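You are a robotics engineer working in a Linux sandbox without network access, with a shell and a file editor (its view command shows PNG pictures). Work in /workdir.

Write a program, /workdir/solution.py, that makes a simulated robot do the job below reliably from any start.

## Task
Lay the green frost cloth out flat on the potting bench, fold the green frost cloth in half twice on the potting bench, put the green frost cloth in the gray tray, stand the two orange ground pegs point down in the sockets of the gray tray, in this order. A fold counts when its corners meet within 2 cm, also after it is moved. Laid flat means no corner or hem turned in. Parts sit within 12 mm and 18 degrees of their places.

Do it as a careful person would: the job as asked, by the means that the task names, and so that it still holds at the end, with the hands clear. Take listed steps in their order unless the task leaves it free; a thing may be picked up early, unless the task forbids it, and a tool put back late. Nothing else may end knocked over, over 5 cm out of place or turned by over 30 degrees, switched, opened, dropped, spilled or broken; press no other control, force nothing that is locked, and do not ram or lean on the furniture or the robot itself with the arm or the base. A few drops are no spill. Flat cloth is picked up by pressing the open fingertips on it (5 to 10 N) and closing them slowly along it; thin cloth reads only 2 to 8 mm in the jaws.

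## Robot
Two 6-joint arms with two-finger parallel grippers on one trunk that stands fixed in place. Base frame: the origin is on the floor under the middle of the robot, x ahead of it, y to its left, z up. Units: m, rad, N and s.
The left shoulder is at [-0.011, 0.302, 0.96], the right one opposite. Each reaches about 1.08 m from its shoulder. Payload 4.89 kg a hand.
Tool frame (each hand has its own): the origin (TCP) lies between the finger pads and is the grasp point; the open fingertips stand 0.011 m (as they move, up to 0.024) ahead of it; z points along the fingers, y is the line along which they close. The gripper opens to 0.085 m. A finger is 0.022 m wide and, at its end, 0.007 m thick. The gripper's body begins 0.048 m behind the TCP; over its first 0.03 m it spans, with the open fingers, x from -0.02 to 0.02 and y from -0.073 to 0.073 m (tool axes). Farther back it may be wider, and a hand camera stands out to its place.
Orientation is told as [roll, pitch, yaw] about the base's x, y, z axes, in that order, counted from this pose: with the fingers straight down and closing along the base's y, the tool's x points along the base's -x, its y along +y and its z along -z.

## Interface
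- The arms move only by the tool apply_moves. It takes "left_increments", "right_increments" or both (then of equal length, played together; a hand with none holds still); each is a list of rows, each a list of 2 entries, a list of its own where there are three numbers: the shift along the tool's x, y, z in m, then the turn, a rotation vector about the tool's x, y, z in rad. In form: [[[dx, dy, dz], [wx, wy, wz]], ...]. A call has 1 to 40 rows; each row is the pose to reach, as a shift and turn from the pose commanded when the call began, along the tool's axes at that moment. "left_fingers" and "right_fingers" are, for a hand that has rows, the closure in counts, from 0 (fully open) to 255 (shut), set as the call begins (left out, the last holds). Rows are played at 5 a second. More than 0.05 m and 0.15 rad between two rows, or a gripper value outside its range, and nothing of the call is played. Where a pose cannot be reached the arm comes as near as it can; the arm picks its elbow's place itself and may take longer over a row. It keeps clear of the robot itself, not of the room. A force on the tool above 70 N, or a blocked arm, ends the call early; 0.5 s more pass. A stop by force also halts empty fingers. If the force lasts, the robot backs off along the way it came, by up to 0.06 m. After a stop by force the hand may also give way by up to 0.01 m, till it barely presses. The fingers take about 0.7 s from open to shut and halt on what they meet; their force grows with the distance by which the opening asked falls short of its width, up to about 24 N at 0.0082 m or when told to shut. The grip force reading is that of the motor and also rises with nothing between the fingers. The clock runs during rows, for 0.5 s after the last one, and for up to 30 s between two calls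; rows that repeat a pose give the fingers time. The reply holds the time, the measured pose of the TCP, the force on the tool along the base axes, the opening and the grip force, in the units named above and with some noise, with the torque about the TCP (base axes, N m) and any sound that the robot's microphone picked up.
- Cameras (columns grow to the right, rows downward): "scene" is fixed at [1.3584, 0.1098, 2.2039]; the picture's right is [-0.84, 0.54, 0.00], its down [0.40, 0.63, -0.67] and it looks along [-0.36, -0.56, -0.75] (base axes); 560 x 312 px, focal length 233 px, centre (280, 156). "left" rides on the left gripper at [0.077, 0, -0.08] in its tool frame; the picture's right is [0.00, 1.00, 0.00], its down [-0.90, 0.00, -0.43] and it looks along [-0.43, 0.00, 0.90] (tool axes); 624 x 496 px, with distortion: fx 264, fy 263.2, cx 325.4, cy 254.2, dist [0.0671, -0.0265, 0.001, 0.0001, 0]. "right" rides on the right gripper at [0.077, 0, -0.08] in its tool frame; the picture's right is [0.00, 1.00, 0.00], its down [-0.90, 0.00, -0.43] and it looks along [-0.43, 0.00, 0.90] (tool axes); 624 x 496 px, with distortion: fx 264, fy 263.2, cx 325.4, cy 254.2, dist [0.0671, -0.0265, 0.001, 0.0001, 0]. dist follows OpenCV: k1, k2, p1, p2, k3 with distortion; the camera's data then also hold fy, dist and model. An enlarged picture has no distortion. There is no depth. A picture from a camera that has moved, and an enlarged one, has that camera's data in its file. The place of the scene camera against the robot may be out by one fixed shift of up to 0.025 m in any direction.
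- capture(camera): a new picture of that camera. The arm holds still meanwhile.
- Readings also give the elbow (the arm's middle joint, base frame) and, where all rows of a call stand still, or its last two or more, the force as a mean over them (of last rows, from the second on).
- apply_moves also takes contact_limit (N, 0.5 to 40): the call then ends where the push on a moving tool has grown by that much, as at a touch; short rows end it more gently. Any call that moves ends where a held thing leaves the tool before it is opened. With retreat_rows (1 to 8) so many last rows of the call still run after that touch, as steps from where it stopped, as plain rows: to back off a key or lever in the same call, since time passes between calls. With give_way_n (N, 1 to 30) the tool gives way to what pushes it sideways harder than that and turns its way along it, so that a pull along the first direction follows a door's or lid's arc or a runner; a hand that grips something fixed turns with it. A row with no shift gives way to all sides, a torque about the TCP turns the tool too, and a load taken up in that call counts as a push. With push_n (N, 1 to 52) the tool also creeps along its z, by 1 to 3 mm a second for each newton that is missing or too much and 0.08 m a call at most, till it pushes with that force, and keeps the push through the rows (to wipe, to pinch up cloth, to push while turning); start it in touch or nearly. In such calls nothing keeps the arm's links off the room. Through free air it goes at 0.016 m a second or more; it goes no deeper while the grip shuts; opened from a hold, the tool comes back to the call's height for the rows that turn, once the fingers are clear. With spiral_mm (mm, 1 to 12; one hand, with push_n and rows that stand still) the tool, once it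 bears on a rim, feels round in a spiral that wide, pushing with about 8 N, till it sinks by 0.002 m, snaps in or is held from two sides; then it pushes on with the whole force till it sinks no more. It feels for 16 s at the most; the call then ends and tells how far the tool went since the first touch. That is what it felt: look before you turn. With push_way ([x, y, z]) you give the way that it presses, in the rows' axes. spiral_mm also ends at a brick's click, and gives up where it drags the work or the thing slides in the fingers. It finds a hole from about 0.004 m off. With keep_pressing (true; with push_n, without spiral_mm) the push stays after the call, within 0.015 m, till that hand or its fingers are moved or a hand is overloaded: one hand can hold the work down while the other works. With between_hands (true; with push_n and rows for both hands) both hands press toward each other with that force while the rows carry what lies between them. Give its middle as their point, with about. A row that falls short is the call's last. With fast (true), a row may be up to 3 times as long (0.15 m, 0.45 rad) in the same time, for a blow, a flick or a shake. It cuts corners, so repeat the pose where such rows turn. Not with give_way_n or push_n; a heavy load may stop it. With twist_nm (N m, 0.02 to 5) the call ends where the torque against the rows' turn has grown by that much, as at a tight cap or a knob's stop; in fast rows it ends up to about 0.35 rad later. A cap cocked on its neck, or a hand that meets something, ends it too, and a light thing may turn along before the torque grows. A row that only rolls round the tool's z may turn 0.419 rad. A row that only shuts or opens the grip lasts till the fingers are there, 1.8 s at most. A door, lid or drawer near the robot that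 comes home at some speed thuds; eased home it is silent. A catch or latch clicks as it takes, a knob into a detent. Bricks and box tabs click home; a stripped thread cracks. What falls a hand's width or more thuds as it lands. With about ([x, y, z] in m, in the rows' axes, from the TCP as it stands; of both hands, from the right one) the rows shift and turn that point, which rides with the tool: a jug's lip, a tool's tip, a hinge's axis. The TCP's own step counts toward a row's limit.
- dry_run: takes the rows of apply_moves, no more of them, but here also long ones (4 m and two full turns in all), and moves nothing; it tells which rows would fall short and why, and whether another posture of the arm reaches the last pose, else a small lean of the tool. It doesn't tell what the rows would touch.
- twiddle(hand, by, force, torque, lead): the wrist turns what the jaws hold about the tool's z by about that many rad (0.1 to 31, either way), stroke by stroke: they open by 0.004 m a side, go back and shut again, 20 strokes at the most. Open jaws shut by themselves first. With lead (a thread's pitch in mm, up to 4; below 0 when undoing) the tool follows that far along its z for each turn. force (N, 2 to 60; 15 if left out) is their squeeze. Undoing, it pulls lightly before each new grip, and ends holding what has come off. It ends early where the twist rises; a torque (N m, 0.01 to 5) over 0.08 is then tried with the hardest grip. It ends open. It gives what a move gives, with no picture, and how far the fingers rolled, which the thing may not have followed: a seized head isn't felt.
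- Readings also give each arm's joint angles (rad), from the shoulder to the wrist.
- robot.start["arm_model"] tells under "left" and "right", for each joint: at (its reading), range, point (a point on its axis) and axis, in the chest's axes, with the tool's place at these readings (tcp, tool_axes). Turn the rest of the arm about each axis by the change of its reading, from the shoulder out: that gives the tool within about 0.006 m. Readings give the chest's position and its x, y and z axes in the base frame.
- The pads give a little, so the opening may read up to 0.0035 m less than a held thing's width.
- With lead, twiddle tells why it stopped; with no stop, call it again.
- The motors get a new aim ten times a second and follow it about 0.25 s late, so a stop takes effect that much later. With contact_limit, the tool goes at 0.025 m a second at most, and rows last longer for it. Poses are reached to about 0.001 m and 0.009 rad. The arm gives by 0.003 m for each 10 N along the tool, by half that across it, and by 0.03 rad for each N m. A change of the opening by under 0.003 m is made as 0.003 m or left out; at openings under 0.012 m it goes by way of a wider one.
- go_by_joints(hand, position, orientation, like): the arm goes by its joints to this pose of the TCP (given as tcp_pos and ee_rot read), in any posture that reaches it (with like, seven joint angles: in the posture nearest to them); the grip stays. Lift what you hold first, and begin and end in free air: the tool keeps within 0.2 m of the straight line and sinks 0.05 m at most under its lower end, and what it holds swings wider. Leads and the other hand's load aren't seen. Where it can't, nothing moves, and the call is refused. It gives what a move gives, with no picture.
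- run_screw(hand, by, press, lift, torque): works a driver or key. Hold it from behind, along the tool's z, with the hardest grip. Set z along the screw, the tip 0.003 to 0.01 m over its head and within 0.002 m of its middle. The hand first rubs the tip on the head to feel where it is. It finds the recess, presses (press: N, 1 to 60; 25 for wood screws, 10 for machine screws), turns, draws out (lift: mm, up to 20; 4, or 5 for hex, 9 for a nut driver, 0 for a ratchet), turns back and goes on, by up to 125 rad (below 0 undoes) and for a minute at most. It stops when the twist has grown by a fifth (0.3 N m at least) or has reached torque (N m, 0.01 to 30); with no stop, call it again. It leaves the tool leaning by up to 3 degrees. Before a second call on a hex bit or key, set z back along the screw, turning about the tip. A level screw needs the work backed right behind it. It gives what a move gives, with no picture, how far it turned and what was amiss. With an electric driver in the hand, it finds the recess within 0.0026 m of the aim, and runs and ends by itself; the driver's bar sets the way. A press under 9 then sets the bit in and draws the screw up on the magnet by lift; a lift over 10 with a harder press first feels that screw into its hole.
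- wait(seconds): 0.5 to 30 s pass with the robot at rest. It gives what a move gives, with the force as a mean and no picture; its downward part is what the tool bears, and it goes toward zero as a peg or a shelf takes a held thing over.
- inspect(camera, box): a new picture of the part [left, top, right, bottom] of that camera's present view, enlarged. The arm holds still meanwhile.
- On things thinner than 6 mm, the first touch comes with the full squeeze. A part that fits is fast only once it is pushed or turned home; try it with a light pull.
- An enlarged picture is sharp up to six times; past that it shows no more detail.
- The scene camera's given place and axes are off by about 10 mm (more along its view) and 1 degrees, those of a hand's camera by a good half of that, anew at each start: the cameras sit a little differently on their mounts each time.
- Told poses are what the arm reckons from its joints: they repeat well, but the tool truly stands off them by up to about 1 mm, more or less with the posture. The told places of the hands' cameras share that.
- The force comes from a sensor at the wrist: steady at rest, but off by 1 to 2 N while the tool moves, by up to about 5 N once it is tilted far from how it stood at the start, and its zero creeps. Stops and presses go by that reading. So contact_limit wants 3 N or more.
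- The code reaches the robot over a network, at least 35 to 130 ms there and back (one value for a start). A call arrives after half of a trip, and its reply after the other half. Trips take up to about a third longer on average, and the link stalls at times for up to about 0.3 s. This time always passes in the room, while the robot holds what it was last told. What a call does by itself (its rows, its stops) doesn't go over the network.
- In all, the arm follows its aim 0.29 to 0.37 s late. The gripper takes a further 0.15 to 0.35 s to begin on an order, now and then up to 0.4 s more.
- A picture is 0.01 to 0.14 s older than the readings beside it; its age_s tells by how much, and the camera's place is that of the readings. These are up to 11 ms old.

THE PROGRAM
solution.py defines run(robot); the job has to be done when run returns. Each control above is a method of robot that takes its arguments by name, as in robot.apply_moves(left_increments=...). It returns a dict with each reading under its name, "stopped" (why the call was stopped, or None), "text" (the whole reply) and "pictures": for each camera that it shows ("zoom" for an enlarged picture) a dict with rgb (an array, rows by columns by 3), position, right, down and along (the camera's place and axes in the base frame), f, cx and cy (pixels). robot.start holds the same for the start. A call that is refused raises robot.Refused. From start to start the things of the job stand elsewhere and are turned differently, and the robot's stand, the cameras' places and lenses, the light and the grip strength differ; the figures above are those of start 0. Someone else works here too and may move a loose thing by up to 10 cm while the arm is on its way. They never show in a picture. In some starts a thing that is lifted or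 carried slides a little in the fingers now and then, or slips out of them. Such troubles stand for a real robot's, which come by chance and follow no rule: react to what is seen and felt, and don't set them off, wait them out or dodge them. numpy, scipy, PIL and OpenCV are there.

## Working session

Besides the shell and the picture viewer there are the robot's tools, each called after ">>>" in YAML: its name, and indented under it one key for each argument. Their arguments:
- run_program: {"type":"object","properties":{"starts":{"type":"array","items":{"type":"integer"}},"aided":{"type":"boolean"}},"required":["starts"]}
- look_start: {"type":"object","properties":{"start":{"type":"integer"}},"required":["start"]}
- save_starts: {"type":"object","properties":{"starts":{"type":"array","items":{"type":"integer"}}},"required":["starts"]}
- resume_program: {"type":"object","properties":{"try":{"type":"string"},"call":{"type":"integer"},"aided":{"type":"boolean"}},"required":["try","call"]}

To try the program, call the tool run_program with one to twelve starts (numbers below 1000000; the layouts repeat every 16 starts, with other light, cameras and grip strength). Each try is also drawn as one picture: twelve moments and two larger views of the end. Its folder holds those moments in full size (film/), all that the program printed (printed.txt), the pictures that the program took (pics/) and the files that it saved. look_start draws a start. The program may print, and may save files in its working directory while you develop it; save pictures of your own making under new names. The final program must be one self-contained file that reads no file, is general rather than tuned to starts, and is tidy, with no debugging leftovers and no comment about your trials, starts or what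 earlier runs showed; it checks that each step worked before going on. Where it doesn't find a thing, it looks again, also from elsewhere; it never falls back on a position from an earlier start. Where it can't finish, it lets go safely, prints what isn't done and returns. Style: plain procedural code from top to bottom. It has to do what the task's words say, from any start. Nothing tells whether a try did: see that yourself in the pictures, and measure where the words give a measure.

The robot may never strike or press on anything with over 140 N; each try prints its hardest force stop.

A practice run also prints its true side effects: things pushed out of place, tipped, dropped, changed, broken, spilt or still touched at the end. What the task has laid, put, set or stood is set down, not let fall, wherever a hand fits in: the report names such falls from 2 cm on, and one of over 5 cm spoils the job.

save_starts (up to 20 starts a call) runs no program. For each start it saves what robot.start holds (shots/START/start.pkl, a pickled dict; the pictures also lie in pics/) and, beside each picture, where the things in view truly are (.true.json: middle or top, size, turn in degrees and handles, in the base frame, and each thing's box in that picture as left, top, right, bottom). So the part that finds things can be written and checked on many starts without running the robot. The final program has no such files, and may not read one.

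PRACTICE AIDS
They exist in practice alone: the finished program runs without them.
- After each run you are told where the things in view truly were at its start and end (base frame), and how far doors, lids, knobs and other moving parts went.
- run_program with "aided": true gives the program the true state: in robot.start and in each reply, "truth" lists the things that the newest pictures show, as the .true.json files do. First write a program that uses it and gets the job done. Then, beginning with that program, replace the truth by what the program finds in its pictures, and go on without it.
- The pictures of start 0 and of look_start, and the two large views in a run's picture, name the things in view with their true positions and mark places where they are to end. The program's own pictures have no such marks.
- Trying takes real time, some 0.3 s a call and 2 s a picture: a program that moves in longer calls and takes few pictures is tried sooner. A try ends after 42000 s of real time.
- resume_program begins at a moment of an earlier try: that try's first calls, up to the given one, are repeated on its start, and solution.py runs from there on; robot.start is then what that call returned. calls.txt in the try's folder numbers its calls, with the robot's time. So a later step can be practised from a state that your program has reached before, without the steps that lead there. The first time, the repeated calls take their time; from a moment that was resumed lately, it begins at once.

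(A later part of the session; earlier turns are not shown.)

```bash
cd /workdir; cat dev/core.py
```

```text
from types import SimpleNamespace

import cv2
import numpy as np
from scipy.ndimage import gaussian_filter1d, maximum_filter1d
from scipy.optimize import least_squares
from scipy.spatial.distance import cdist
from scipy.spatial.transform import Rotation

HANDS = ("left", "right")
DOWN = np.diag([-1.0, 1.0, -1.0])
SHORT, LONG = 0.374, 0.453
EDGE, FAR, SIDE = -0.264, 0.138, -0.195
RIGHTWARD, DRAG = np.array([0.0, -1.0]), np.array([0.914, -0.407])
PLUMB = np.pi / 2
TIP, SWIFT = 0.024, 0.1
BOTTLE = np.array([(0.056, -0.78, height) for height in (0.05, 0.1, 0.15, 0.2)])
RIM = 0.063
SOCKET = (-0.157, 0.06)
FINGERS_ROW = 318
APART = {"left": 0.25, "right": 0.55}
S = SimpleNamespace()


class Unfinished(Exception):
    """A step could not be done."""


# ---------------------------------------------------------------- geometry

def unit(v):
    return np.asarray(v, float) / np.linalg.norm(v)


def heading(v):
    return np.arctan2(v[1], v[0])


def along(angle):
    return np.array([np.cos(angle), np.sin(angle)])


def wrap(angle):
    return (angle + np.pi) % (2 * np.pi) - np.pi


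def cross(a, b):
    return a[..., 0] * b[..., 1] - a[..., 1] * b[..., 0]


def to_bench(point):
    return S.axes.T @ (np.asarray(point) - S.origin)


def set_frame(origin, yaw):
    """Work in the frame with this origin and yaw from now on."""
    S.origin, S.axes = np.array(origin, float), Rotation.from_euler("z", yaw).as_matrix()
    S.shoulder = {h: to_bench(np.add(S.robot.start["chest position"], S.robot.start["arm_model"][h]["point"][0]))
                  for h in HANDS}
    S.aim, S.told = {}, {}
    for hand in HANDS:
        take_bearings(hand, 0.0)


def take_bearings(hand, yaw_near):
    """Make the pose that a hand has the one that it is meant to have."""
    place, axes = S.told[hand] = tool(hand)
    roll, pitch, yaw = Rotation.from_matrix(axes @ DOWN).as_euler("xyz")
    S.aim[hand] = np.array([*place, yaw_near + wrap(yaw - yaw_near), -pitch, roll])


def tool(hand):
    axes = Rotation.from_euler("xyz", S.now[hand + "_ee_rot"]).as_matrix() @ DOWN
    return to_bench(S.now[hand + "_tcp_pos"]), S.axes.T @ axes


def attitude(yaw=0.0, tilt=0.0, roll=0.0):
    return Rotation.from_euler("xyz", [roll, -tilt, yaw]).as_matrix() @ DOWN


def leaning(yaw, tilt, roll, swing):
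    """An attitude's angles after the wrist has swung toward a level direction by as much as that is long."""
    axes = Rotation.from_rotvec([-swing[1], swing[0], 0]).as_matrix() @ attitude(yaw, tilt, roll)
    roll, pitch, turned = Rotation.from_matrix(axes @ DOWN).as_euler("xyz")
    return yaw + wrap(turned - yaw), -pitch, roll


def arm_span(hand, place, axes):
    """How far upper arm and forearm must stretch for a tool pose, and the arm's bearing."""
    wrist = place - 0.242 * axes[:, 2] - S.shoulder[hand]
    offset = -0.134 if hand == "left" else 0.134
    bearing = heading(wrist) - np.arcsin(np.clip(offset / np.hypot(*wrist[:2]), -1, 1))
    side = np.array([*along(bearing + np.pi / 2), 0])
    return np.linalg.norm(wrist - offset * side - 0.1 * unit(np.cross(axes[:, 2], side))), bearing


def bearing_to(hand, spot):
    return arm_span(hand, np.array([*spot[:2], 0.0]), DOWN)[1]


def skeleton(hand, place, axes):
    """Points along the middle of an arm's links for a tool pose."""
    span, bearing = arm_span(hand, place, axes)
    side = np.array([*along(bearing + np.pi / 2), 0])
    base, offset, centre = S.shoulder[hand], (-0.134 if hand == "left" else 0.134) * side, place - 0.242 * axes[:, 2]
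    wrist = centre - 0.1 * unit(np.cross(axes[:, 2], side))
    way, run = unit(wrist - offset - base), min(0.425, (span ** 2 + 0.425 ** 2 - 0.392 ** 2) / (2 * span))
    elbow = base + run * way + np.sqrt(0.425 ** 2 - run ** 2) * np.cross(way, side)
    joints = [base, base + offset, elbow + offset, elbow, wrist - offset, wrist, centre, place + axes @ [0.03, 0, -0.07]]
    return np.concatenate([np.linspace(a, b, 10) for a, b in zip(joints, joints[1:])])


def strain(hand, place, axes):
    """By how much a tool pose is too far out, too near the arm's base or too near the bottle, and where to lean."""
    links, (span, bearing) = skeleton(hand, place, axes), arm_span(hand, place, axes)
    outward = np.array([*along(bearing), (place - links[0])[2]])
    cramped = max(0.18 - cdist(links[60:], links[:20]).min(), 0.2 - np.hypot(*(links[60] - links[0])[:2]), 0.161 - span)
    return max((span - 0.805, outward), (cramped, (links[0] - place) * [1, 1, 0]),
               (0.105 - cdist(links[30:], BOTTLE).min(), np.array([0, -1, 0])), key=lambda pair: pair[0])


def reaching(hand, pose, most=1.6):
    """The tool's place and axes for a pose, leaning about the fingertips as far as the arm demands."""
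    axes, options = attitude(*pose[3:]), []
    tips = pose[:3] + TIP * axes[:, 2]
    for _ in np.arange(0, most, 0.03):
        place = tips - TIP * axes[:, 2]
        excess, way = strain(hand, place, axes)
        options.append((excess, place, axes))
        if excess < 0:
            break
        axes = Rotation.from_rotvec(0.03 * unit(np.cross(axes[:, 2], way))).as_matrix() @ axes
    return min(options, key=lambda option: option[0])[1:]


def clearance(poses):
    """The least distance between the two arms' links, with the hands at these poses or else where they are."""
    return cdist(*(skeleton(h, *reaching(h, np.array(poses.get(h, S.aim[h]), float))) for h in HANDS)).min()


def within_reach(hand, pose):
    """Whether a hand can take a pose just as it is given."""
    return strain(hand, np.array(pose[:3]), attitude(*pose[3:]))[0] < 0 and abs(pose[3] - bearing_to(hand, pose)) < 2.8


def farthest(hand, y, z, lean):
    """How far over the bench a hand gets along a line, leaning by no more than so much."""
    for x in np.arange(0.2, EDGE, -0.01):
        if strain(hand, *reaching(hand, np.array([x, y, z + TIP, 0, 0, 0]), lean))[0] < 0:
            break
    return x


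# ------------------------------------------------------------------ motion

def act(name, **args):
    reply = getattr(S.robot, name)(**args)
    if "left_tcp_pos" in reply:
        S.now = reply
    return reply


def between(hand, start, end, share):
    """A pose part of the way from one to another, passing wide of the arm's base."""
    pose, base = start + share * (end - start), S.shoulder[hand][:2]
    radius = max(np.linalg.norm(pose[:2] - base), min(0.3, *(np.linalg.norm(p[:2] - base) for p in (start, end))))
    return np.array([*(base + radius * unit(pose[:2] - base)), *pose[2:]])


def move(step=0.045, fingers=None, settle=0, pressed=False, options=None, returning=False, **ways):
    """Lead hands through poses (x, y, z, yaw, tilt, roll); what is None or left out stays. True if undisturbed."""
    pace, origin = max(1.0, step / 0.045), {h: [tuple(S.aim[h])] for h in ways}
    rows = {h: [S.told[h] if pressed else tool(h)] for h in ways}
    for leg in zip(*ways.values()):
        ends = {h: np.array([old if new is None else new for old, new in zip(S.aim[h], [*pose] + [None] * 6)])
                for h, pose in zip(ways, leg)}
        count = max(max(np.linalg.norm((ends[h] - S.aim[h])[:3]) / step,
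                        np.linalg.norm((ends[h] - S.aim[h])[3:]) / (0.13 * pace)) for h in ways)
        for share in [*np.linspace(0, 1, int(count) + 2)[1:], 1.0][:None if pace > 1 and count > 0.1 else -1]:
            poses = {h: reaching(h, between(h, S.aim[h], ends[h], share)) for h in ways}
            gaps = {h: (place - rows[h][-1][0], Rotation.from_matrix(rows[h][-1][1].T @ axes).as_rotvec())
                    for h, (place, axes) in poses.items()}
            parts = 1 + int(max(max(np.linalg.norm(shift) / 0.048, np.linalg.norm(turn) / 0.14)
                                for shift, turn in gaps.values()) / pace)
            for hand, (shift, turn) in gaps.items():
                for _ in range(parts):
                    place, axes = rows[hand][-1]
                    rows[hand].append((place + shift / parts, axes @ Rotation.from_rotvec(turn / parts).as_matrix()))
        S.aim.update(ends)
    rows = {h: way + way[-1:] * settle for h, way in rows.items()}
    for first in range(0, len(next(iter(rows.values()))) - 1, 39):
        args = dict(options or {}, fast=True) if pace > 1 else dict(options or {})
        for hand, way in rows.items():
            place, axes = way[first]
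            args[hand + "_increments"] = [[(axes.T @ (p - place)).tolist(),
                                           Rotation.from_matrix(axes.T @ a).as_rotvec().tolist()]
                                          for p, a in way[first + 1:first + 40]]
            S.told[hand] = way[:first + 40][-1]
            if fingers is not None:
                args[hand + "_fingers"] = fingers
        reply = act("apply_moves", **args)
        if reply["stopped"] or max(np.linalg.norm(tool(h)[0] - S.told[h][0]) for h in ways) > 0.012:
            for hand in ways:
                take_bearings(hand, S.aim[hand][3])
            if "other arm" in reply["text"] and not returning:
                move(returning=True, **origin)
            return False
    return True


def can_go(hand, *poses):
    """Whether the robot says that a hand gets through these poses just as they are given."""
    place, axes = tool(hand)
    rows = [[(axes.T @ (pose[:3] - place)).tolist(), Rotation.from_matrix(axes.T @ attitude(*pose[3:])).as_rotvec().tolist()]
            for pose in np.array(poses)]
    return "short" not in S.robot.dry_run(**{hand + "_increments": rows})["text"]


def other(hand):
    return HANDS[hand == "left"]


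def parked(hand):
    """A pose for an idle hand, out of the other's way."""
    x, y = S.shoulder[hand][:2]
    spot = (max(x + 0.15, -0.45), min(y + 0.42, 0.67)) if hand == "left" else (max(x + 0.32, -0.25), -0.8)
    return (*spot, 0.36, 0.0, 0.0, 0.0)


def lift(hand, height):
    """The waypoint straight above a hand that is at least so high."""
    return None, None, max(S.aim[hand][2], height)


def park(hand):
    if np.linalg.norm(S.aim[hand] - parked(hand)) > 0.01:
        move(**{hand: [lift(hand, 0.2), parked(hand)]}, step=SWIFT, fingers=0)


def grip(hands, fingers, rows=2, **options):
    args = {}
    for hand in hands:
        args[hand + "_increments"] = [[[0, 0, 0], [0, 0, 0]]] * rows
        args[hand + "_fingers"] = fingers
    act("apply_moves", **args, **options)


def counts(opening):
    return int(round(255 * (1 - opening / 0.0853)))


# ------------------------------------------------------------------ seeing

def camera(picture, fix):
    """Place and axes of the camera in the working frame, with its mount's error taken out."""
    axes = S.axes.T @ np.array([picture["right"], picture["down"], picture["along"]]).T
    return to_bench(picture["position"]) + axes @ fix[:3], axes @ Rotation.from_rotvec(fix[3:]).as_matrix()


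def project(picture, fix, points):
    place, axes = camera(picture, fix)
    seen = (points - place) @ axes
    x, y = (np.clip(seen[..., i] / np.maximum(seen[..., 2], 1e-3), -1.5, 1.5) for i in (0, 1))
    k1, k2, p1, p2, k3 = picture.get("dist", np.zeros(5))
    r = x * x + y * y
    radial = 1 + k1 * r + k2 * r ** 2 + k3 * r ** 3
    x, y = x * radial + 2 * p1 * x * y + p2 * (r + 2 * x * x), y * radial + p1 * (r + 2 * y * y) + 2 * p2 * x * y
    return np.stack([picture["cx"] + picture["f"] * x, picture["cy"] + picture.get("fy", picture["f"]) * y], -1)


def top_view(picture, fix, middle, half, height, cell):
    """The picture drawn onto a level square (columns along x, rows along y), and which cells it shows."""
    ticks = np.arange(-half, half, cell)
    x, y = np.meshgrid(middle[0] + ticks, middle[1] + ticks)
    pixels = project(picture, fix, np.dstack([x, y, np.full_like(x, height)])).astype(np.float32)
    rgb = cv2.remap(np.ascontiguousarray(picture["rgb"]), pixels, None, cv2.INTER_CUBIC)
    shown = (pixels > 1).all(-1) & (pixels < np.array(picture["rgb"].shape[1::-1]) - 2).all(-1)
    return SimpleNamespace(rgb=rgb, shown=shown, pixels=pixels, corner=np.array(middle[:2]) - half, cell=cell, x=x, y=y)


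def logs_of(view):
    return np.log(cv2.GaussianBlur(view.rgb.astype(np.float32), (0, 0), 1.0) + 6).transpose(2, 0, 1)


def green_of(view):
    """Cells that are greener than the bench round them, in light or shade."""
    red, green, blue = logs_of(view)
    tint = green - (red + blue) / 2
    ground = np.median(np.append(tint[view.shown & (tint < 0.12)], 0.02))
    mask = ((tint > ground + 0.075) & (green > red - 0.05) & view.shown).astype(np.uint8)
    return cv2.morphologyEx(cv2.medianBlur(mask, 3), cv2.MORPH_CLOSE, np.ones((3, 3)))


def outline_of(view, mask):
    """The largest patch's border, counterclockwise, a point every millimetre; None without one."""
    borders = cv2.findContours(mask, cv2.RETR_EXTERNAL, cv2.CHAIN_APPROX_NONE)[0]
    border = max(borders, key=cv2.contourArea, default=None)
    if border is None or cv2.contourArea(border) * view.cell ** 2 < 0.0004:
        return None
    line = gaussian_filter1d(border[:, 0] * view.cell + view.corner, 1.0, axis=0, mode="wrap")
    line = line if cross(line, np.roll(line, -1, 0)).sum() > 0 else line[::-1]
    length = np.concatenate([[0], np.cumsum(np.linalg.norm(np.diff(line, axis=0), axis=1))])
    return np.stack([np.interp(np.arange(0, length[-1], 0.001), length, line[:, i]) for i in (0, 1)], 1)


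def straight_run(line):
    """How many millimetres of a line run straight from its start."""
    for length in range(10, min(len(line) // 2, 600), 5):
        if np.abs(cross(line[:length] - line[0], unit(line[length] - line[0]))).max() > 0.0012 + 0.000025 * length:
            break
    return length


def corners_of(line):
    """The outline's points that may be corners of the cloth, with their inward direction and a merit."""
    back, ahead = line - np.roll(line, 16, 0), np.roll(line, -16, 0) - line
    turn = np.arctan2(cross(back, ahead), (back * ahead).sum(1))
    found = []
    for index in np.flatnonzero((turn > 0.9) & (turn == maximum_filter1d(turn, 25, mode="wrap"))):
        onward = np.roll(line, -index, 0)
        sides = onward[4:], onward[::-1][3:]
        a, b = (unit(side[12:20].mean(0) - side[:8].mean(0)) for side in sides)
        angle = np.arctan2(cross(a, b), a @ b)
        if not 0.3 < angle < 2.4:
            continue
        tip = sides[0][:20].mean(0) + a * cross(sides[1][:20].mean(0) - sides[0][:20].mean(0), b) / cross(a, b)
        blunt = np.linalg.norm(line - tip, axis=1).min() * np.tan(angle / 2)
        runs = [straight_run(side) / 1000 for side in sides]
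        merit = -abs(angle - 1.55) / 0.25 - max(0, blunt - 0.0012) / 0.001 + np.log(min(*runs, 0.08) / 0.02)
        found.append(SimpleNamespace(place=tip if blunt < 0.003 and angle > 1.1 else line[index], inward=unit(a + b),
                                     index=index, angle=angle, blunt=blunt, runs=runs, merit=merit))
    return found


def orange_of(view):
    red, green, blue = logs_of(view)
< truncated lines 337-343 >
...45, 0.85, 0.39, 0.33, 0.27, 1.0, 0.22):
        labels = cv2.connectedComponents((orange > level).astype(np.uint8))[1]
        for label in np.flatnonzero(np.abs(np.bincount(labels.ravel()) * view.cell ** 2 - 0.0018) < 0.0009):
            cells = np.stack([view.x[labels == label], view.y[labels == label]], 1)
            middle = cells.mean(0)
            way = np.linalg.svd(cells - middle, full_matrices=False)[2][0]
            run, side = (cells - middle) @ way, cross(way, cells - middle)
            place = middle + way * (run.max() + run.min()) / 2
            if (0.088 < np.ptp(run) < 0.115 and 0.02 < np.ptp(side) < 0.042
                    and all(np.linalg.norm(place - peg.place) > 0.02 for peg in found)):
                found.append(SimpleNamespace(place=place, way=way * np.sign(run.max() + run.min())))
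    return found


def shade_of(view):
    """A function that gives the view's brightness, on a logarithmic scale, at places."""
    shade = np.log(cv2.cvtColor(view.rgb, cv2.COLOR_RGB2GRAY).astype(np.float32) + 10)
    shade = cv2.GaussianBlur(shade, (0, 0), 0.0006 / view.cell)
    return lambda points: cv2.remap(shade, ((points - view.corner) / view.cell).astype(np.float32), None,
                                    cv2.INTER_LINEAR, borderMode=cv2.BORDER_REPLICATE)


def rings_in(view):
    """Places that look like a socket's mouth in a view drawn at its height, with their merits, the best first."""
    at, grid = shade_of(view), np.dstack([view.x, view.y])
    rings = sum(np.tanh((at(grid + 0.012 * way) - at(grid + 0.0085 * way)) / 0.2)
                for way in along(np.arange(16) * np.pi / 8).T) / 16 * view.shown
    rings = cv2.GaussianBlur(rings.astype(np.float32), (0, 0), 0.0007 / view.cell)
    peaks = (rings == cv2.dilate(rings, np.ones((15, 15)))) & (rings > 0.35)
    return sorted(zip(grid[peaks], rings[peaks]), key=lambda ring: -ring[1])[:25]


def tray_in(view):
    """The tray's middle, yaw and sockets in a view drawn at the height of its rim; None if it does not show."""
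    at, rings, best = shade_of(view), rings_in(view), (0.9, None)
    for left, left_merit in rings:
        for right, right_merit in rings:
            if abs(np.linalg.norm(left - right) - 2 * SOCKET[1]) < 0.006:
                across = unit(left - right)
                ahead = np.array([across[1], -across[0]])
                middle = (left + right) / 2 - SOCKET[0] * ahead
                walls = middle + np.array([np.outer(np.linspace(-0.13, 0.0, 30), ahead) + side * 0.122 * across
                                           for side in (1, -1)])
                rim = np.tanh(np.ptp([at(walls + shift * across) for shift in np.linspace(-0.004, 0.004, 7)], axis=0) / 0.3)
                merit = min(left_merit, right_merit) + rim.mean(1).min()
                if merit > best[0]:
                    best = merit, SimpleNamespace(middle=middle, yaw=heading(ahead), sockets=[left, right], merit=merit)
    return best[1]


def landmarks(picture):
    """Distinct spots on the bench in a picture: their rays in the camera's axes, looks and bearings."""
    place, axes = camera(picture, np.zeros(6))
    view = top_view(picture, np.zeros(6), place, 1.3 * place[2], 0.0, place[2] / 300)
    usable = (cv2.erode(view.shown.astype(np.uint8), np.ones((9, 9))) > 0) & (view.pixels[..., 1] < FINGERS_ROW)
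    usable &= (view.x > EDGE) & (view.x < 0.2) & (view.y > -0.75)
    keys, looks = cv2.SIFT_create(2000, contrastThreshold=0.006).detectAndCompute(
        cv2.cvtColor(view.rgb, cv2.COLOR_RGB2GRAY), usable.astype(np.uint8))
    spots = np.array([[*((np.array(k.pt) - 0.25) * view.cell + view.corner), 0] for k in keys]).reshape(-1, 3)
    return SimpleNamespace(spots=spots, rays=(spots - place) @ axes, looks=looks, angles=np.radians([k.angle for k in keys]))


def mount_error(pictures):
    """The camera's shift and turn on its mount that make the pictures agree, and how many spots bear it out."""
    marks, pairs = [landmarks(p) for p in pictures], []
    for i, a in enumerate(marks):
        for j, b in enumerate(marks[:i]):
            if min(len(a.spots), len(b.spots)) > 1:
                same = np.array([(m.queryIdx, m.trainIdx) for m, n in cv2.BFMatcher().knnMatch(a.looks, b.looks, k=2)
                                 if m.distance < 0.8 * n.distance], int).reshape(-1, 2).T
                same = same[:, (np.linalg.norm(a.spots[same[0]] - b.spots[same[1]], axis=1) < 0.04)
                            & (np.cos(a.angles[same[0]] - b.angles[same[1]]) > 0.9)]
                pairs.append(((i, a.rays[same[0]]), (j, b.rays[same[1]])))

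    def misses(fix):
        cameras, gaps = [camera(p, fix) for p in pictures], [0.05 * fix]
        for pair in pairs:
            ends = []
            for index, rays in pair:
                place, rays = cameras[index][0], rays @ cameras[index][1].T
                ends.append(place[:2] - rays[:, :2] * place[2] / rays[:, 2:])
            gaps.append((ends[0] - ends[1]).ravel())
        return np.concatenate(gaps)

    fix = np.zeros(6)
    for scale in (0.01, 0.003, 0.001, 0.0005):
        fix = least_squares(misses, fix, loss="cauchy", f_scale=scale, x_scale=0.01).x
    return fix, (np.abs(misses(fix)[6:]).reshape(-1, 2).max(1) < 0.001).sum()


def snap(hand):
    return act("capture", camera=hand)["pictures"][hand]


def enlarged(hand, middle, half, height):
    """A sharp picture of a level square, from where the hand stands."""
    lens = dict(S.lens[hand])
    place, axes = tool(hand)
    lens.update(position=S.origin + S.axes @ (place + axes @ S.mount[hand][0]),
                **dict(zip(("right", "down", "along"), (S.axes @ axes @ S.mount[hand][1]).T)))
    pixels = project(lens, S.fix[hand], np.array([[middle[0] + a, middle[1] + b, height]
                                                  for a in (-half, 0, half) for b in (-half, 0, half)]))
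    low, high = np.maximum(pixels.min(0), 0), np.minimum(pixels.max(0), [lens["rgb"].shape[1], FINGERS_ROW])
    return act("inspect", camera=hand, box=[int(v) for v in (*low, *high)])["pictures"]["zoom"]


def zoom(hand, middle, half, height=0.002, cell=0.001):
    return top_view(enlarged(hand, middle, half, height), S.fix[hand], middle, half, height, cell)


def eye_pose(hand, eye, *angles):
    """The pose that puts the hand's camera at a place."""
    return (*(np.array(eye) - attitude(*angles) @ S.mount[hand][0]), *angles, *[0] * (3 - len(angles)))


# ------------------------------------------------------------------ survey

def wake(robot):
    S.robot, S.now = robot, robot.start
    set_frame((0, 0, 0.8), 0.0)
    S.lens = {h: robot.start["pictures"][h] for h in HANDS}
    S.fix = {h: np.zeros(6) for h in HANDS}
    S.mount = {}
    for hand in HANDS:
        (place, axes), (eye, eye_axes) = tool(hand), camera(S.lens[hand], S.fix[hand])
        S.mount[hand] = axes.T @ (eye - place), axes.T @ eye_axes


def find_kit():
    """Take the bench's frame roughly from the two pegs, seen from high above."""
    for ahead, aside, yaw in ((0.5, 0.0, 0.0), (0.6, 0.15, 0.3), (0.42, -0.15, -0.3), (0.65, -0.1, 0.0)):
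        move(left=[(ahead, aside + 0.25, 0.47, yaw)], right=[(ahead, aside - 0.3, 0.47, yaw)], fingers=0, settle=1)
        for hand in HANDS:
            pegs = pegs_in(top_view(snap(hand), S.fix[hand], (0.6, 0.0), 0.8, 0.022, 0.002))
            for a in pegs:
                for b in pegs:
                    gap = b.place - a.place
                    if 0.1 < np.linalg.norm(gap) < 0.18 and a.way @ b.way < -0.9 and cross(a.place, gap) > 0:
                        yaw = heading(gap) - np.pi / 2
                        set_frame((*((a.place + b.place) / 2 + 0.227 * along(yaw)), S.origin[2]), yaw)
                        return
    raise Unfinished("the pegs and the tray were not found")


def survey():
    """Measure the bench's height, the cameras' mounts and the tray, whose middle becomes the frame's origin."""
    find_kit()
    move(left=[(-0.21, 0.2, 0.3, 0.0), (None, None, 0.055)], right=[(-0.05, -0.45, 0.4, 0.0), ()], fingers=255)
    if move(left=[(None, None, -0.02)], step=0.01, options={"contact_limit": 4}):
        raise Unfinished("the bench was not felt")
    S.origin[2] += tool("left")[0][2] - TIP
    S.aim["left"][2] = TIP
    move(left=[(None, None, 0.25)])
    eyes = {"left": (-0.2, 0.06, 0.32), "right": (-0.1, -0.45, 0.32)}
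    pictures = {h: [] for h in HANDS}
    for angles in ((1.0, -0.2, 0.0), (0.0, -0.2, 0.4), (0.0, -0.2, -0.4), (-0.9, -0.2, 0.0), (0.0, 0.1, 0.0)):
        move(**{h: [eye_pose(h, eyes[h], *angles)] for h in HANDS}, fingers=0, settle=2)
        for hand in HANDS:
            pictures[hand].append(snap(hand))
    for hand in HANDS:
        S.fix[hand], support = mount_error(pictures[hand])
        note('fix', hand, (S.fix[hand] * 1000).round(1), support)
    tray = find_tray()
    set_frame(S.origin + S.axes @ [*tray.middle, 0], heading(S.axes[:, 0]) + tray.yaw)


def find_tray():
    for x, y, z, yaw in ((-0.2, 0.0, 0.32, 0.0), (-0.17, 0.06, 0.36, 0.4), (-0.25, -0.05, 0.42, -0.3)):
        move(left=[eye_pose("left", (x, y, z), yaw, 0.0)], fingers=0, settle=1)
        tray = tray_in(zoom("left", (-0.1, 0.0), 0.2, RIM, 0.0007))
        if tray:
            return tray
    raise Unfinished("the tray was not found")


# ------------------------------------------------------------------- cloth

def overview():
    """The cloth's outline, seen by the right hand from above the free part of the bench."""
    for y, height, half in ((-0.45, 0.52, 0.36), (-0.35, 0.6, 0.5), (-0.55, 0.58, 0.5)):
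        for x in np.arange(max(-0.12, S.shoulder["right"][0] + 0.45), -0.5, -0.02):
            pose = eye_pose("right", (x, y, height), 0.0, np.arctan2(np.array([-0.3, 0.22]) - x, height).mean() - 0.18)
            if within_reach("right", pose):
                break
        move(right=[lift("right", 0.15), pose], step=SWIFT, fingers=0, settle=1)
        view = zoom("right", (-0.04, y - 0.02), half)
        line = outline_of(view, green_of(view) * ((view.x < -0.01) | (view.y > -0.725)) * (view.x < 0.25))
        shown('over', view, line)
        if line is not None:
            return line
    raise Unfinished("the cloth was not found")


def roomy(spot, yaw, tilt, level):
    """Whether the hand's camera stays clear of the bench, the kit and the things beyond the free part."""
    x, y, z = np.array([*spot, level]) + attitude(yaw, tilt) @ [0.1, 0, -0.104]
    return z > (0.1 if y > -0.16 else 0.06) and not (x > -0.04 and y < -0.7) and not (x > 0.15 and y > -0.25)


def pinch_attitude(hand, spots, closing, yaw_near=None, level=0.0):
    """Yaw and tilt, with level fingertips, that reach some spots and close as nearly as may be along a direction."""
    bearing, options = bearing_to(hand, spots[0]), []
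    for half_turn in (0, np.pi):
        for skew in np.arange(-8, 9) / 10:
            yaw = bearing + wrap(heading(closing) - np.pi / 2 + half_turn + skew - bearing)
            for tilt in np.arange(-8, 4) / 10:
                cost = 2 * abs(skew) + abs(tilt) + 0.15 * abs(yaw - (bearing if yaw_near is None else yaw_near))
                options.append((cost, yaw, tilt))
    for _, yaw, tilt in sorted(options):
        if (roomy(spots[0], yaw, tilt, level)
                and all(within_reach(hand, tips_at(spot, z, yaw, tilt)) for spot in spots for z in (0.0, 0.03))
                and all(clearance({hand: tips_at(spots[0], z, yaw, tilt)}) > 0.175 for z in (0.0, 0.1))):
            return yaw, tilt
    return None


def tips_at(spot, height, yaw, tilt, roll=0.0):
    """The pose that has the shut fingertips at a height over a spot."""
    return (*(np.array([*spot, height]) - TIP * attitude(yaw, tilt, roll)[:, 2]), yaw, tilt, roll)


def tips_of(hand):
    place, axes = tool(hand)
    return place + TIP * axes[:, 2]


def holds(hand):
    return 0.0008 < S.now[hand + "_opening"] < 0.02


def rise(hand, heights, **options):
    """Go straight up by these heights, counted from the commanded pose."""
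    up = tool(hand)[1][2]
    act("apply_moves", **{hand + "_increments": [[(up * h).tolist(), [0, 0, 0]] for h in heights]}, **options)
    S.aim[hand][:3] = tool(hand)[0]


def standing(spot, height, opening, yaw, tilt, roll):
    """The pose that has the point between the fingertips over a spot and their lowest edge at a height."""
    axes = attitude(yaw, tilt, roll)
    ahead = TIP - 0.057 + np.sqrt(0.057 ** 2 - (opening / 2 - 0.0063) ** 2)
    drop = 0.011 * abs(axes[2, 0]) + (opening / 2 + 0.007) * abs(axes[2, 1])
    return (*(np.array([*spot, height + drop]) - ahead * axes[:, 2]), yaw, tilt, roll)


def astride(hold, opening, height):
    """The pose with the inner finger on the cloth at the hold's depth and the outer one on the bench."""
    roll = hold.side * min(0.0016 * hold.layers / (opening + 0.007), 0.16)
    return standing(hold.place + (hold.depth - opening / 2) * hold.inward, height, opening, hold.yaw, hold.tilt, roll)


def hold_at(hand, place, inward, layers, depth, yaw_near=None):
    """How a hand may gather so many layers at a place on the cloth's edge; None if it cannot."""
    stance = pinch_attitude(hand, [place + share * depth * inward for share in (0.45, 1.0)], inward, yaw_near)
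    return stance and SimpleNamespace(place=np.array(place[:2]), inward=inward, layers=layers, depth=depth, yaw=stance[0],
                                      tilt=stance[1], side=np.sign(along(stance[0] + np.pi / 2) @ inward))


def gather(hand, hold):
    """Press the open fingertips astride the cloth's edge and sweep it up against the inner finger; tells the opening."""
    wide = hold.depth + 0.008; D.f = []
    move(**{hand: [lift(hand, 0.1), astride(hold, wide, 0.08), astride(hold, wide, 0.015)]}, fingers=counts(wide))
    move(**{hand: [astride(hold, wide, -0.003)]}, step=0.012, settle=1)
    for opening in np.linspace(wide, 0, 4 + (hold.layers > 1))[1:]:
        move(**{hand: [astride(hold, opening, -0.003)]}, fingers=counts(opening), pressed=True, settle=2)
        D.f.append(round(S.now[hand + '_force'][2]))
    move(**{hand: [astride(hold, 0.0, 0.012)]}, step=0.012, settle=1)
    note('   gather', hand, hold.depth, D.f, S.now[hand + "_opening"], near(hand))
    return S.now[hand + "_opening"]


def pinch(hand, hold, roll=0.07):
    """Press the open fingertips on the cloth, close them along it and lift a little; tells the opening."""
    spot, stance = hold.place + hold.depth * hold.inward, (hold.yaw, hold.tilt, roll * hold.side)
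    move(**{hand: [lift(hand, 0.1), tips_at(spot, 0.08, *stance), tips_at(spot, 0.015, *stance)]},
         fingers=counts(min(2 * hold.depth + 0.01, 0.062) if roll else 0.045), settle=1)
    move(**{hand: [tips_at(spot, -0.015, *stance)]}, step=0.01, options={"contact_limit": 4})
    rise(hand, [-0.002])
    rise(hand, [0, 0.008, 0.016], **{hand + "_fingers": 255})
    note('   pinch', hand, hold.depth, S.now[hand + "_opening"], near(hand))
    return S.now[hand + "_opening"]
```

```bash
cd /workdir; cat dev/fold.py; cat dev/x22.py; cat dev/plan.txt; cat dev/mk.sh; cat dev/main.py
```

```text
# ----------------------------------------------------------------- folding

def laid_corner(hand, spot):
    """The near corner on a hand's side of the cloth that lies under it."""
    view = zoom(hand, spot, 0.06, cell=0.0005)
    line = outline_of(view, green_of(view))
    shown('low', view)
    return spot if line is None else line[np.argmax(line @ [-1, 0.6 if hand == "left" else -0.6])]


def first_fold(line):
    """Hang the flat cloth by its near hem, lay the free half on the bench and the held half back over it."""
    span = take_hem(near_hem(line)) and hang(0.0, LONG - 0.016)
    if not span:
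        return False
    x = np.clip(farthest("left", SIDE, 0.17, 0.9) - 0.2, -0.24, -0.215)
    carry(span, [(x - 0.04, SHORT + 0.02, PLUMB)], settle=5)
    carry(span, trailing(x - 0.04, 0.205, SHORT, 0.0), step=0.02)
    carry(span, [(x + 0.205, 0.19, 1.8), (x + 0.205, 0.15, 1.5), (x + 0.15, 0.145, 1.15), (x + 0.1, 0.12, 0.85)], step=0.025, settle=1)
    if not both_hold():
        return False
    left, right = (laid_corner(h, np.array([x, y])) for h, y in zip(HANDS, (SIDE + 0.01, SIDE + 0.01 - LONG)))
    note('low', left.round(4), right.round(4)); pairs('look')
    across = unit(right - left)
    move(**by_hem((left + right - span * across) / 2, across, span, [(0.045, 0.067, 0.5), (0.02, 0.012, 0.2)]), step=0.02, settle=1)
    note([tips_of(h).round(3) for h in HANDS])
    let_go(*HANDS)
    park("left")
    return True


def pinch_layers(hand, corner, layers, yaw_near, plan):
    for i, (kind, depth) in enumerate(plan):
        hold = hold_at(hand, corner.place, corner.inward, layers, depth, yaw_near)
        seen = hold and closer_look(hand, corner, hold.yaw, hold.tilt); pairs('seen %s' % seen.place.round(3))
        hold = seen and hold_at(hand, seen.place, corner.inward, layers, depth, yaw_near)
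        if not hold:
            note('no stance', hand)
            return False
        corner.place = seen.place
        opening = gather(hand, hold) if kind in 'gG' else pinch(hand, hold, 0.04 + 0.03 * layers)
        if opening > 0.0014 * layers and kind != 'g':
            return True
        grip([hand], counts(0.04))
    return False


def second_fold(line):
    """Hang the strip by its left end, turn it, lay the free half on the bench and the held half back over it."""
    near_left, far_left = four_corners(line)[:2]
    if not pinch_layers("left", near_left, 2, 0.8, D.plan):
        return False
    move(left=[tips_at(tips_of("left")[:2], 0.015, *leaning(*S.aim["left"][3:], [-0.55, 0.4]))]); scene2('held', [-0.2, -0.2, 0.03], 0.12)
    if not pinch_layers("right", far_left, 1, -0.8, [('p', 0.016), ('p', 0.021)]):
        return False
    S.turn = {h: 0.0 for h in HANDS}
    left, right = (tips_of(h)[:2] for h in HANDS)
    span = np.linalg.norm(right - left)
    move(**by_hem(left, along(-0.6), span, [(0.0, 0.15, 2.2)]), step=0.04)
    carry(span, [(-0.17, LONG + 0.03, PLUMB)], settle=5); scene('hang', 0.25, 0.42)
    x = -0.235
    carry(span, [(x - 0.04, LONG + 0.02, PLUMB)], settle=5)
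    carry(span, trailing(x - 0.04, 0.245, LONG, 0.0), step=0.02); scene('out', 0.15, 0.32)
    carry(span, [(x + 0.245, 0.23, 1.8), (x + 0.245, 0.19, 1.5), (x + 0.18, 0.175, 1.15), (x + 0.11, 0.13, 0.85)], step=0.025, settle=1)
    scene('back', 0.1, 0.3)
    if not both_hold():
        return False
    left, right = (laid_corner(h, np.array([x, y])) for h, y in zip(HANDS, (SIDE - 0.01, SIDE - 0.01 - SHORT / 2)))
    note('low', left.round(4), right.round(4)); pairs('look')
    across = unit(right - left)
    move(**by_hem((left + right - span * across) / 2, across, span, [(0.045, 0.067, 0.5), (0.02, 0.015, 0.2)]), step=0.02, settle=1)
    note([tips_of(h).round(3) for h in HANDS]); scene('rel', 0.05, 0.25)
    let_go(*HANDS, opening=0.04)
    park("left")
    return True


def into_tray(line):
    """Gather the packet by its four corners, hang it over the tray and lay it in."""
    corner, _, opposite, _ = box_of(line)
    size, inward = np.linalg.norm(opposite - corner), unit(opposite - corner)
    park("right")
    tray = find_tray()
    hand = min(HANDS, key=lambda h: np.linalg.norm(tray.middle + (0.11, 0.09) - S.shoulder[h][:2]))
    park(other(hand))
    hold = hold_at(hand, corner, inward, 4, 0.045, yaw_near=bearing_to(hand, corner) - 0.9)
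    gather(hand, hold)
    note('grip', hand, hold.yaw, size)
    way = along(tray.yaw + np.arctan2(SHORT / 2, LONG / 2))
    yaw, far, drop = hold.yaw + wrap(heading(way) - heading(inward)), tray.middle + size / 2 * way, size - 0.018
    move(**{hand: [tips_at(corner + run * inward, height, hold.yaw, 0.0) for run, height in ((0.06, 0.06), (0.14, 0.2), (0.13, 0.35))]
            + [tips_at(far + 0.015 * way, 0.35, yaw, 0.0)]}, step=0.035, settle=4)
    spread_of('hung')
    slope = (-0.015, drop + 0.01), (0.03, drop - 0.01), (0.09, drop - 0.045), (0.18, drop - 0.13), (size - 0.062, 0.08), (size - 0.052, 0.035)
    move(**{hand: [tips_at(far - run * way, height, yaw, 0.0) for run, height in slope]}, step=0.02, settle=1)
    let_go(hand, opening=0.05)
    look(hand, tray.middle, 0.17, 'tray', 0.37, 0.02); spread_of('tray')
    return True


def run(robot):
    boot(robot); D.t0 = S.now['time']
    line = overview(); pairs('F1')
    D.plan = eval(open('/workdir/dev/plan.txt').read())[exp()]
    second_fold(line)
    line = overview(); spread_of('F2')
    look('right', line.mean(0), 0.16, 'p2', 0.33)
[None, [('p', 0.016), ('p', 0.016), ('p', 0.02)]]
#!/bin/sh
cd /workdir; cat dev/core.py dev/dbg.py $(for x in "$@"; do echo dev/$x.py; done) > solution.py; python3 -m py_compile solution.py


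def oblique(hand, p, sy, tag, z=0.005, h=0.2):
    move(**{hand: [lift(hand, 0.14), eye_pose(hand, (p[0] - 0.04, p[1] + sy * 0.12, h), 0.0, -0.1)]}, step=SWIFT, fingers=0, settle=1)
    v = zoom(hand, p[:2], 0.06, z, cell=0.0004); keep(tag, v.rgb.transpose(1, 0, 2)[::-1, ::-1].copy())
    pickle.dump(dict(rgb=v.rgb, shown=v.shown, corner=v.corner, cell=v.cell, K=ks() if D.truth else None, eye=(p[0] - 0.04, p[1] + sy * 0.12, h)), open('%02d_%s.pkl' % (D.k, tag), 'wb'))


def boxed(tag, line):
    c = four_corners(line); b = np.array([k.tip for k in c])
    note(tag, 'box', str((b * 1000).round().astype(int).tolist()).replace(' ', ''), 'sides', (np.linalg.norm(b - np.roll(b, -1, 0), axis=1) * 1000).round(), 'gaps', [round(k.gap * 1000) for k in c], 'dent %.0f' % (dent_of(line) * 1000), 'area %.3f' % (area_of(line) / SHORT / LONG))
    return b


def run(robot):
    boot(robot); D.t0 = S.now['time']; D.cap = 400
    try:
        for _ in range(3):
            line = lay_flat()
            boxed('FLAT', line)
            if not first_fold(line):
                continue
            line = overview(); pairs('F1')
            box = boxed('F1', line)
            oblique('right', box[0] + [0.025, -0.025], 1, 'o1'); oblique('right', box[3] + [0.025, 0.025], -1, 'o1')
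            if abs(np.linalg.norm(box[0] - box[3]) - LONG) > 0.03 or not lies_folded(line):
                continue
            second_fold(line)
            line = overview(); spread_of('F2'); box = boxed('F2', line)
            oblique('right', box[0] + [0.025, -0.025], 1, 'o2')
            look('right', line.mean(0), 0.16, 'p2', 0.33)
            into_tray(line)
            break
    except Unfinished as e:
        note('UNFINISHED', e)
        clear_hands()
    try:
        stand_pegs(); note('PEGS OK')
        spread_of('end')
    except Unfinished as e:
        note('UNFINISHED', e)
```

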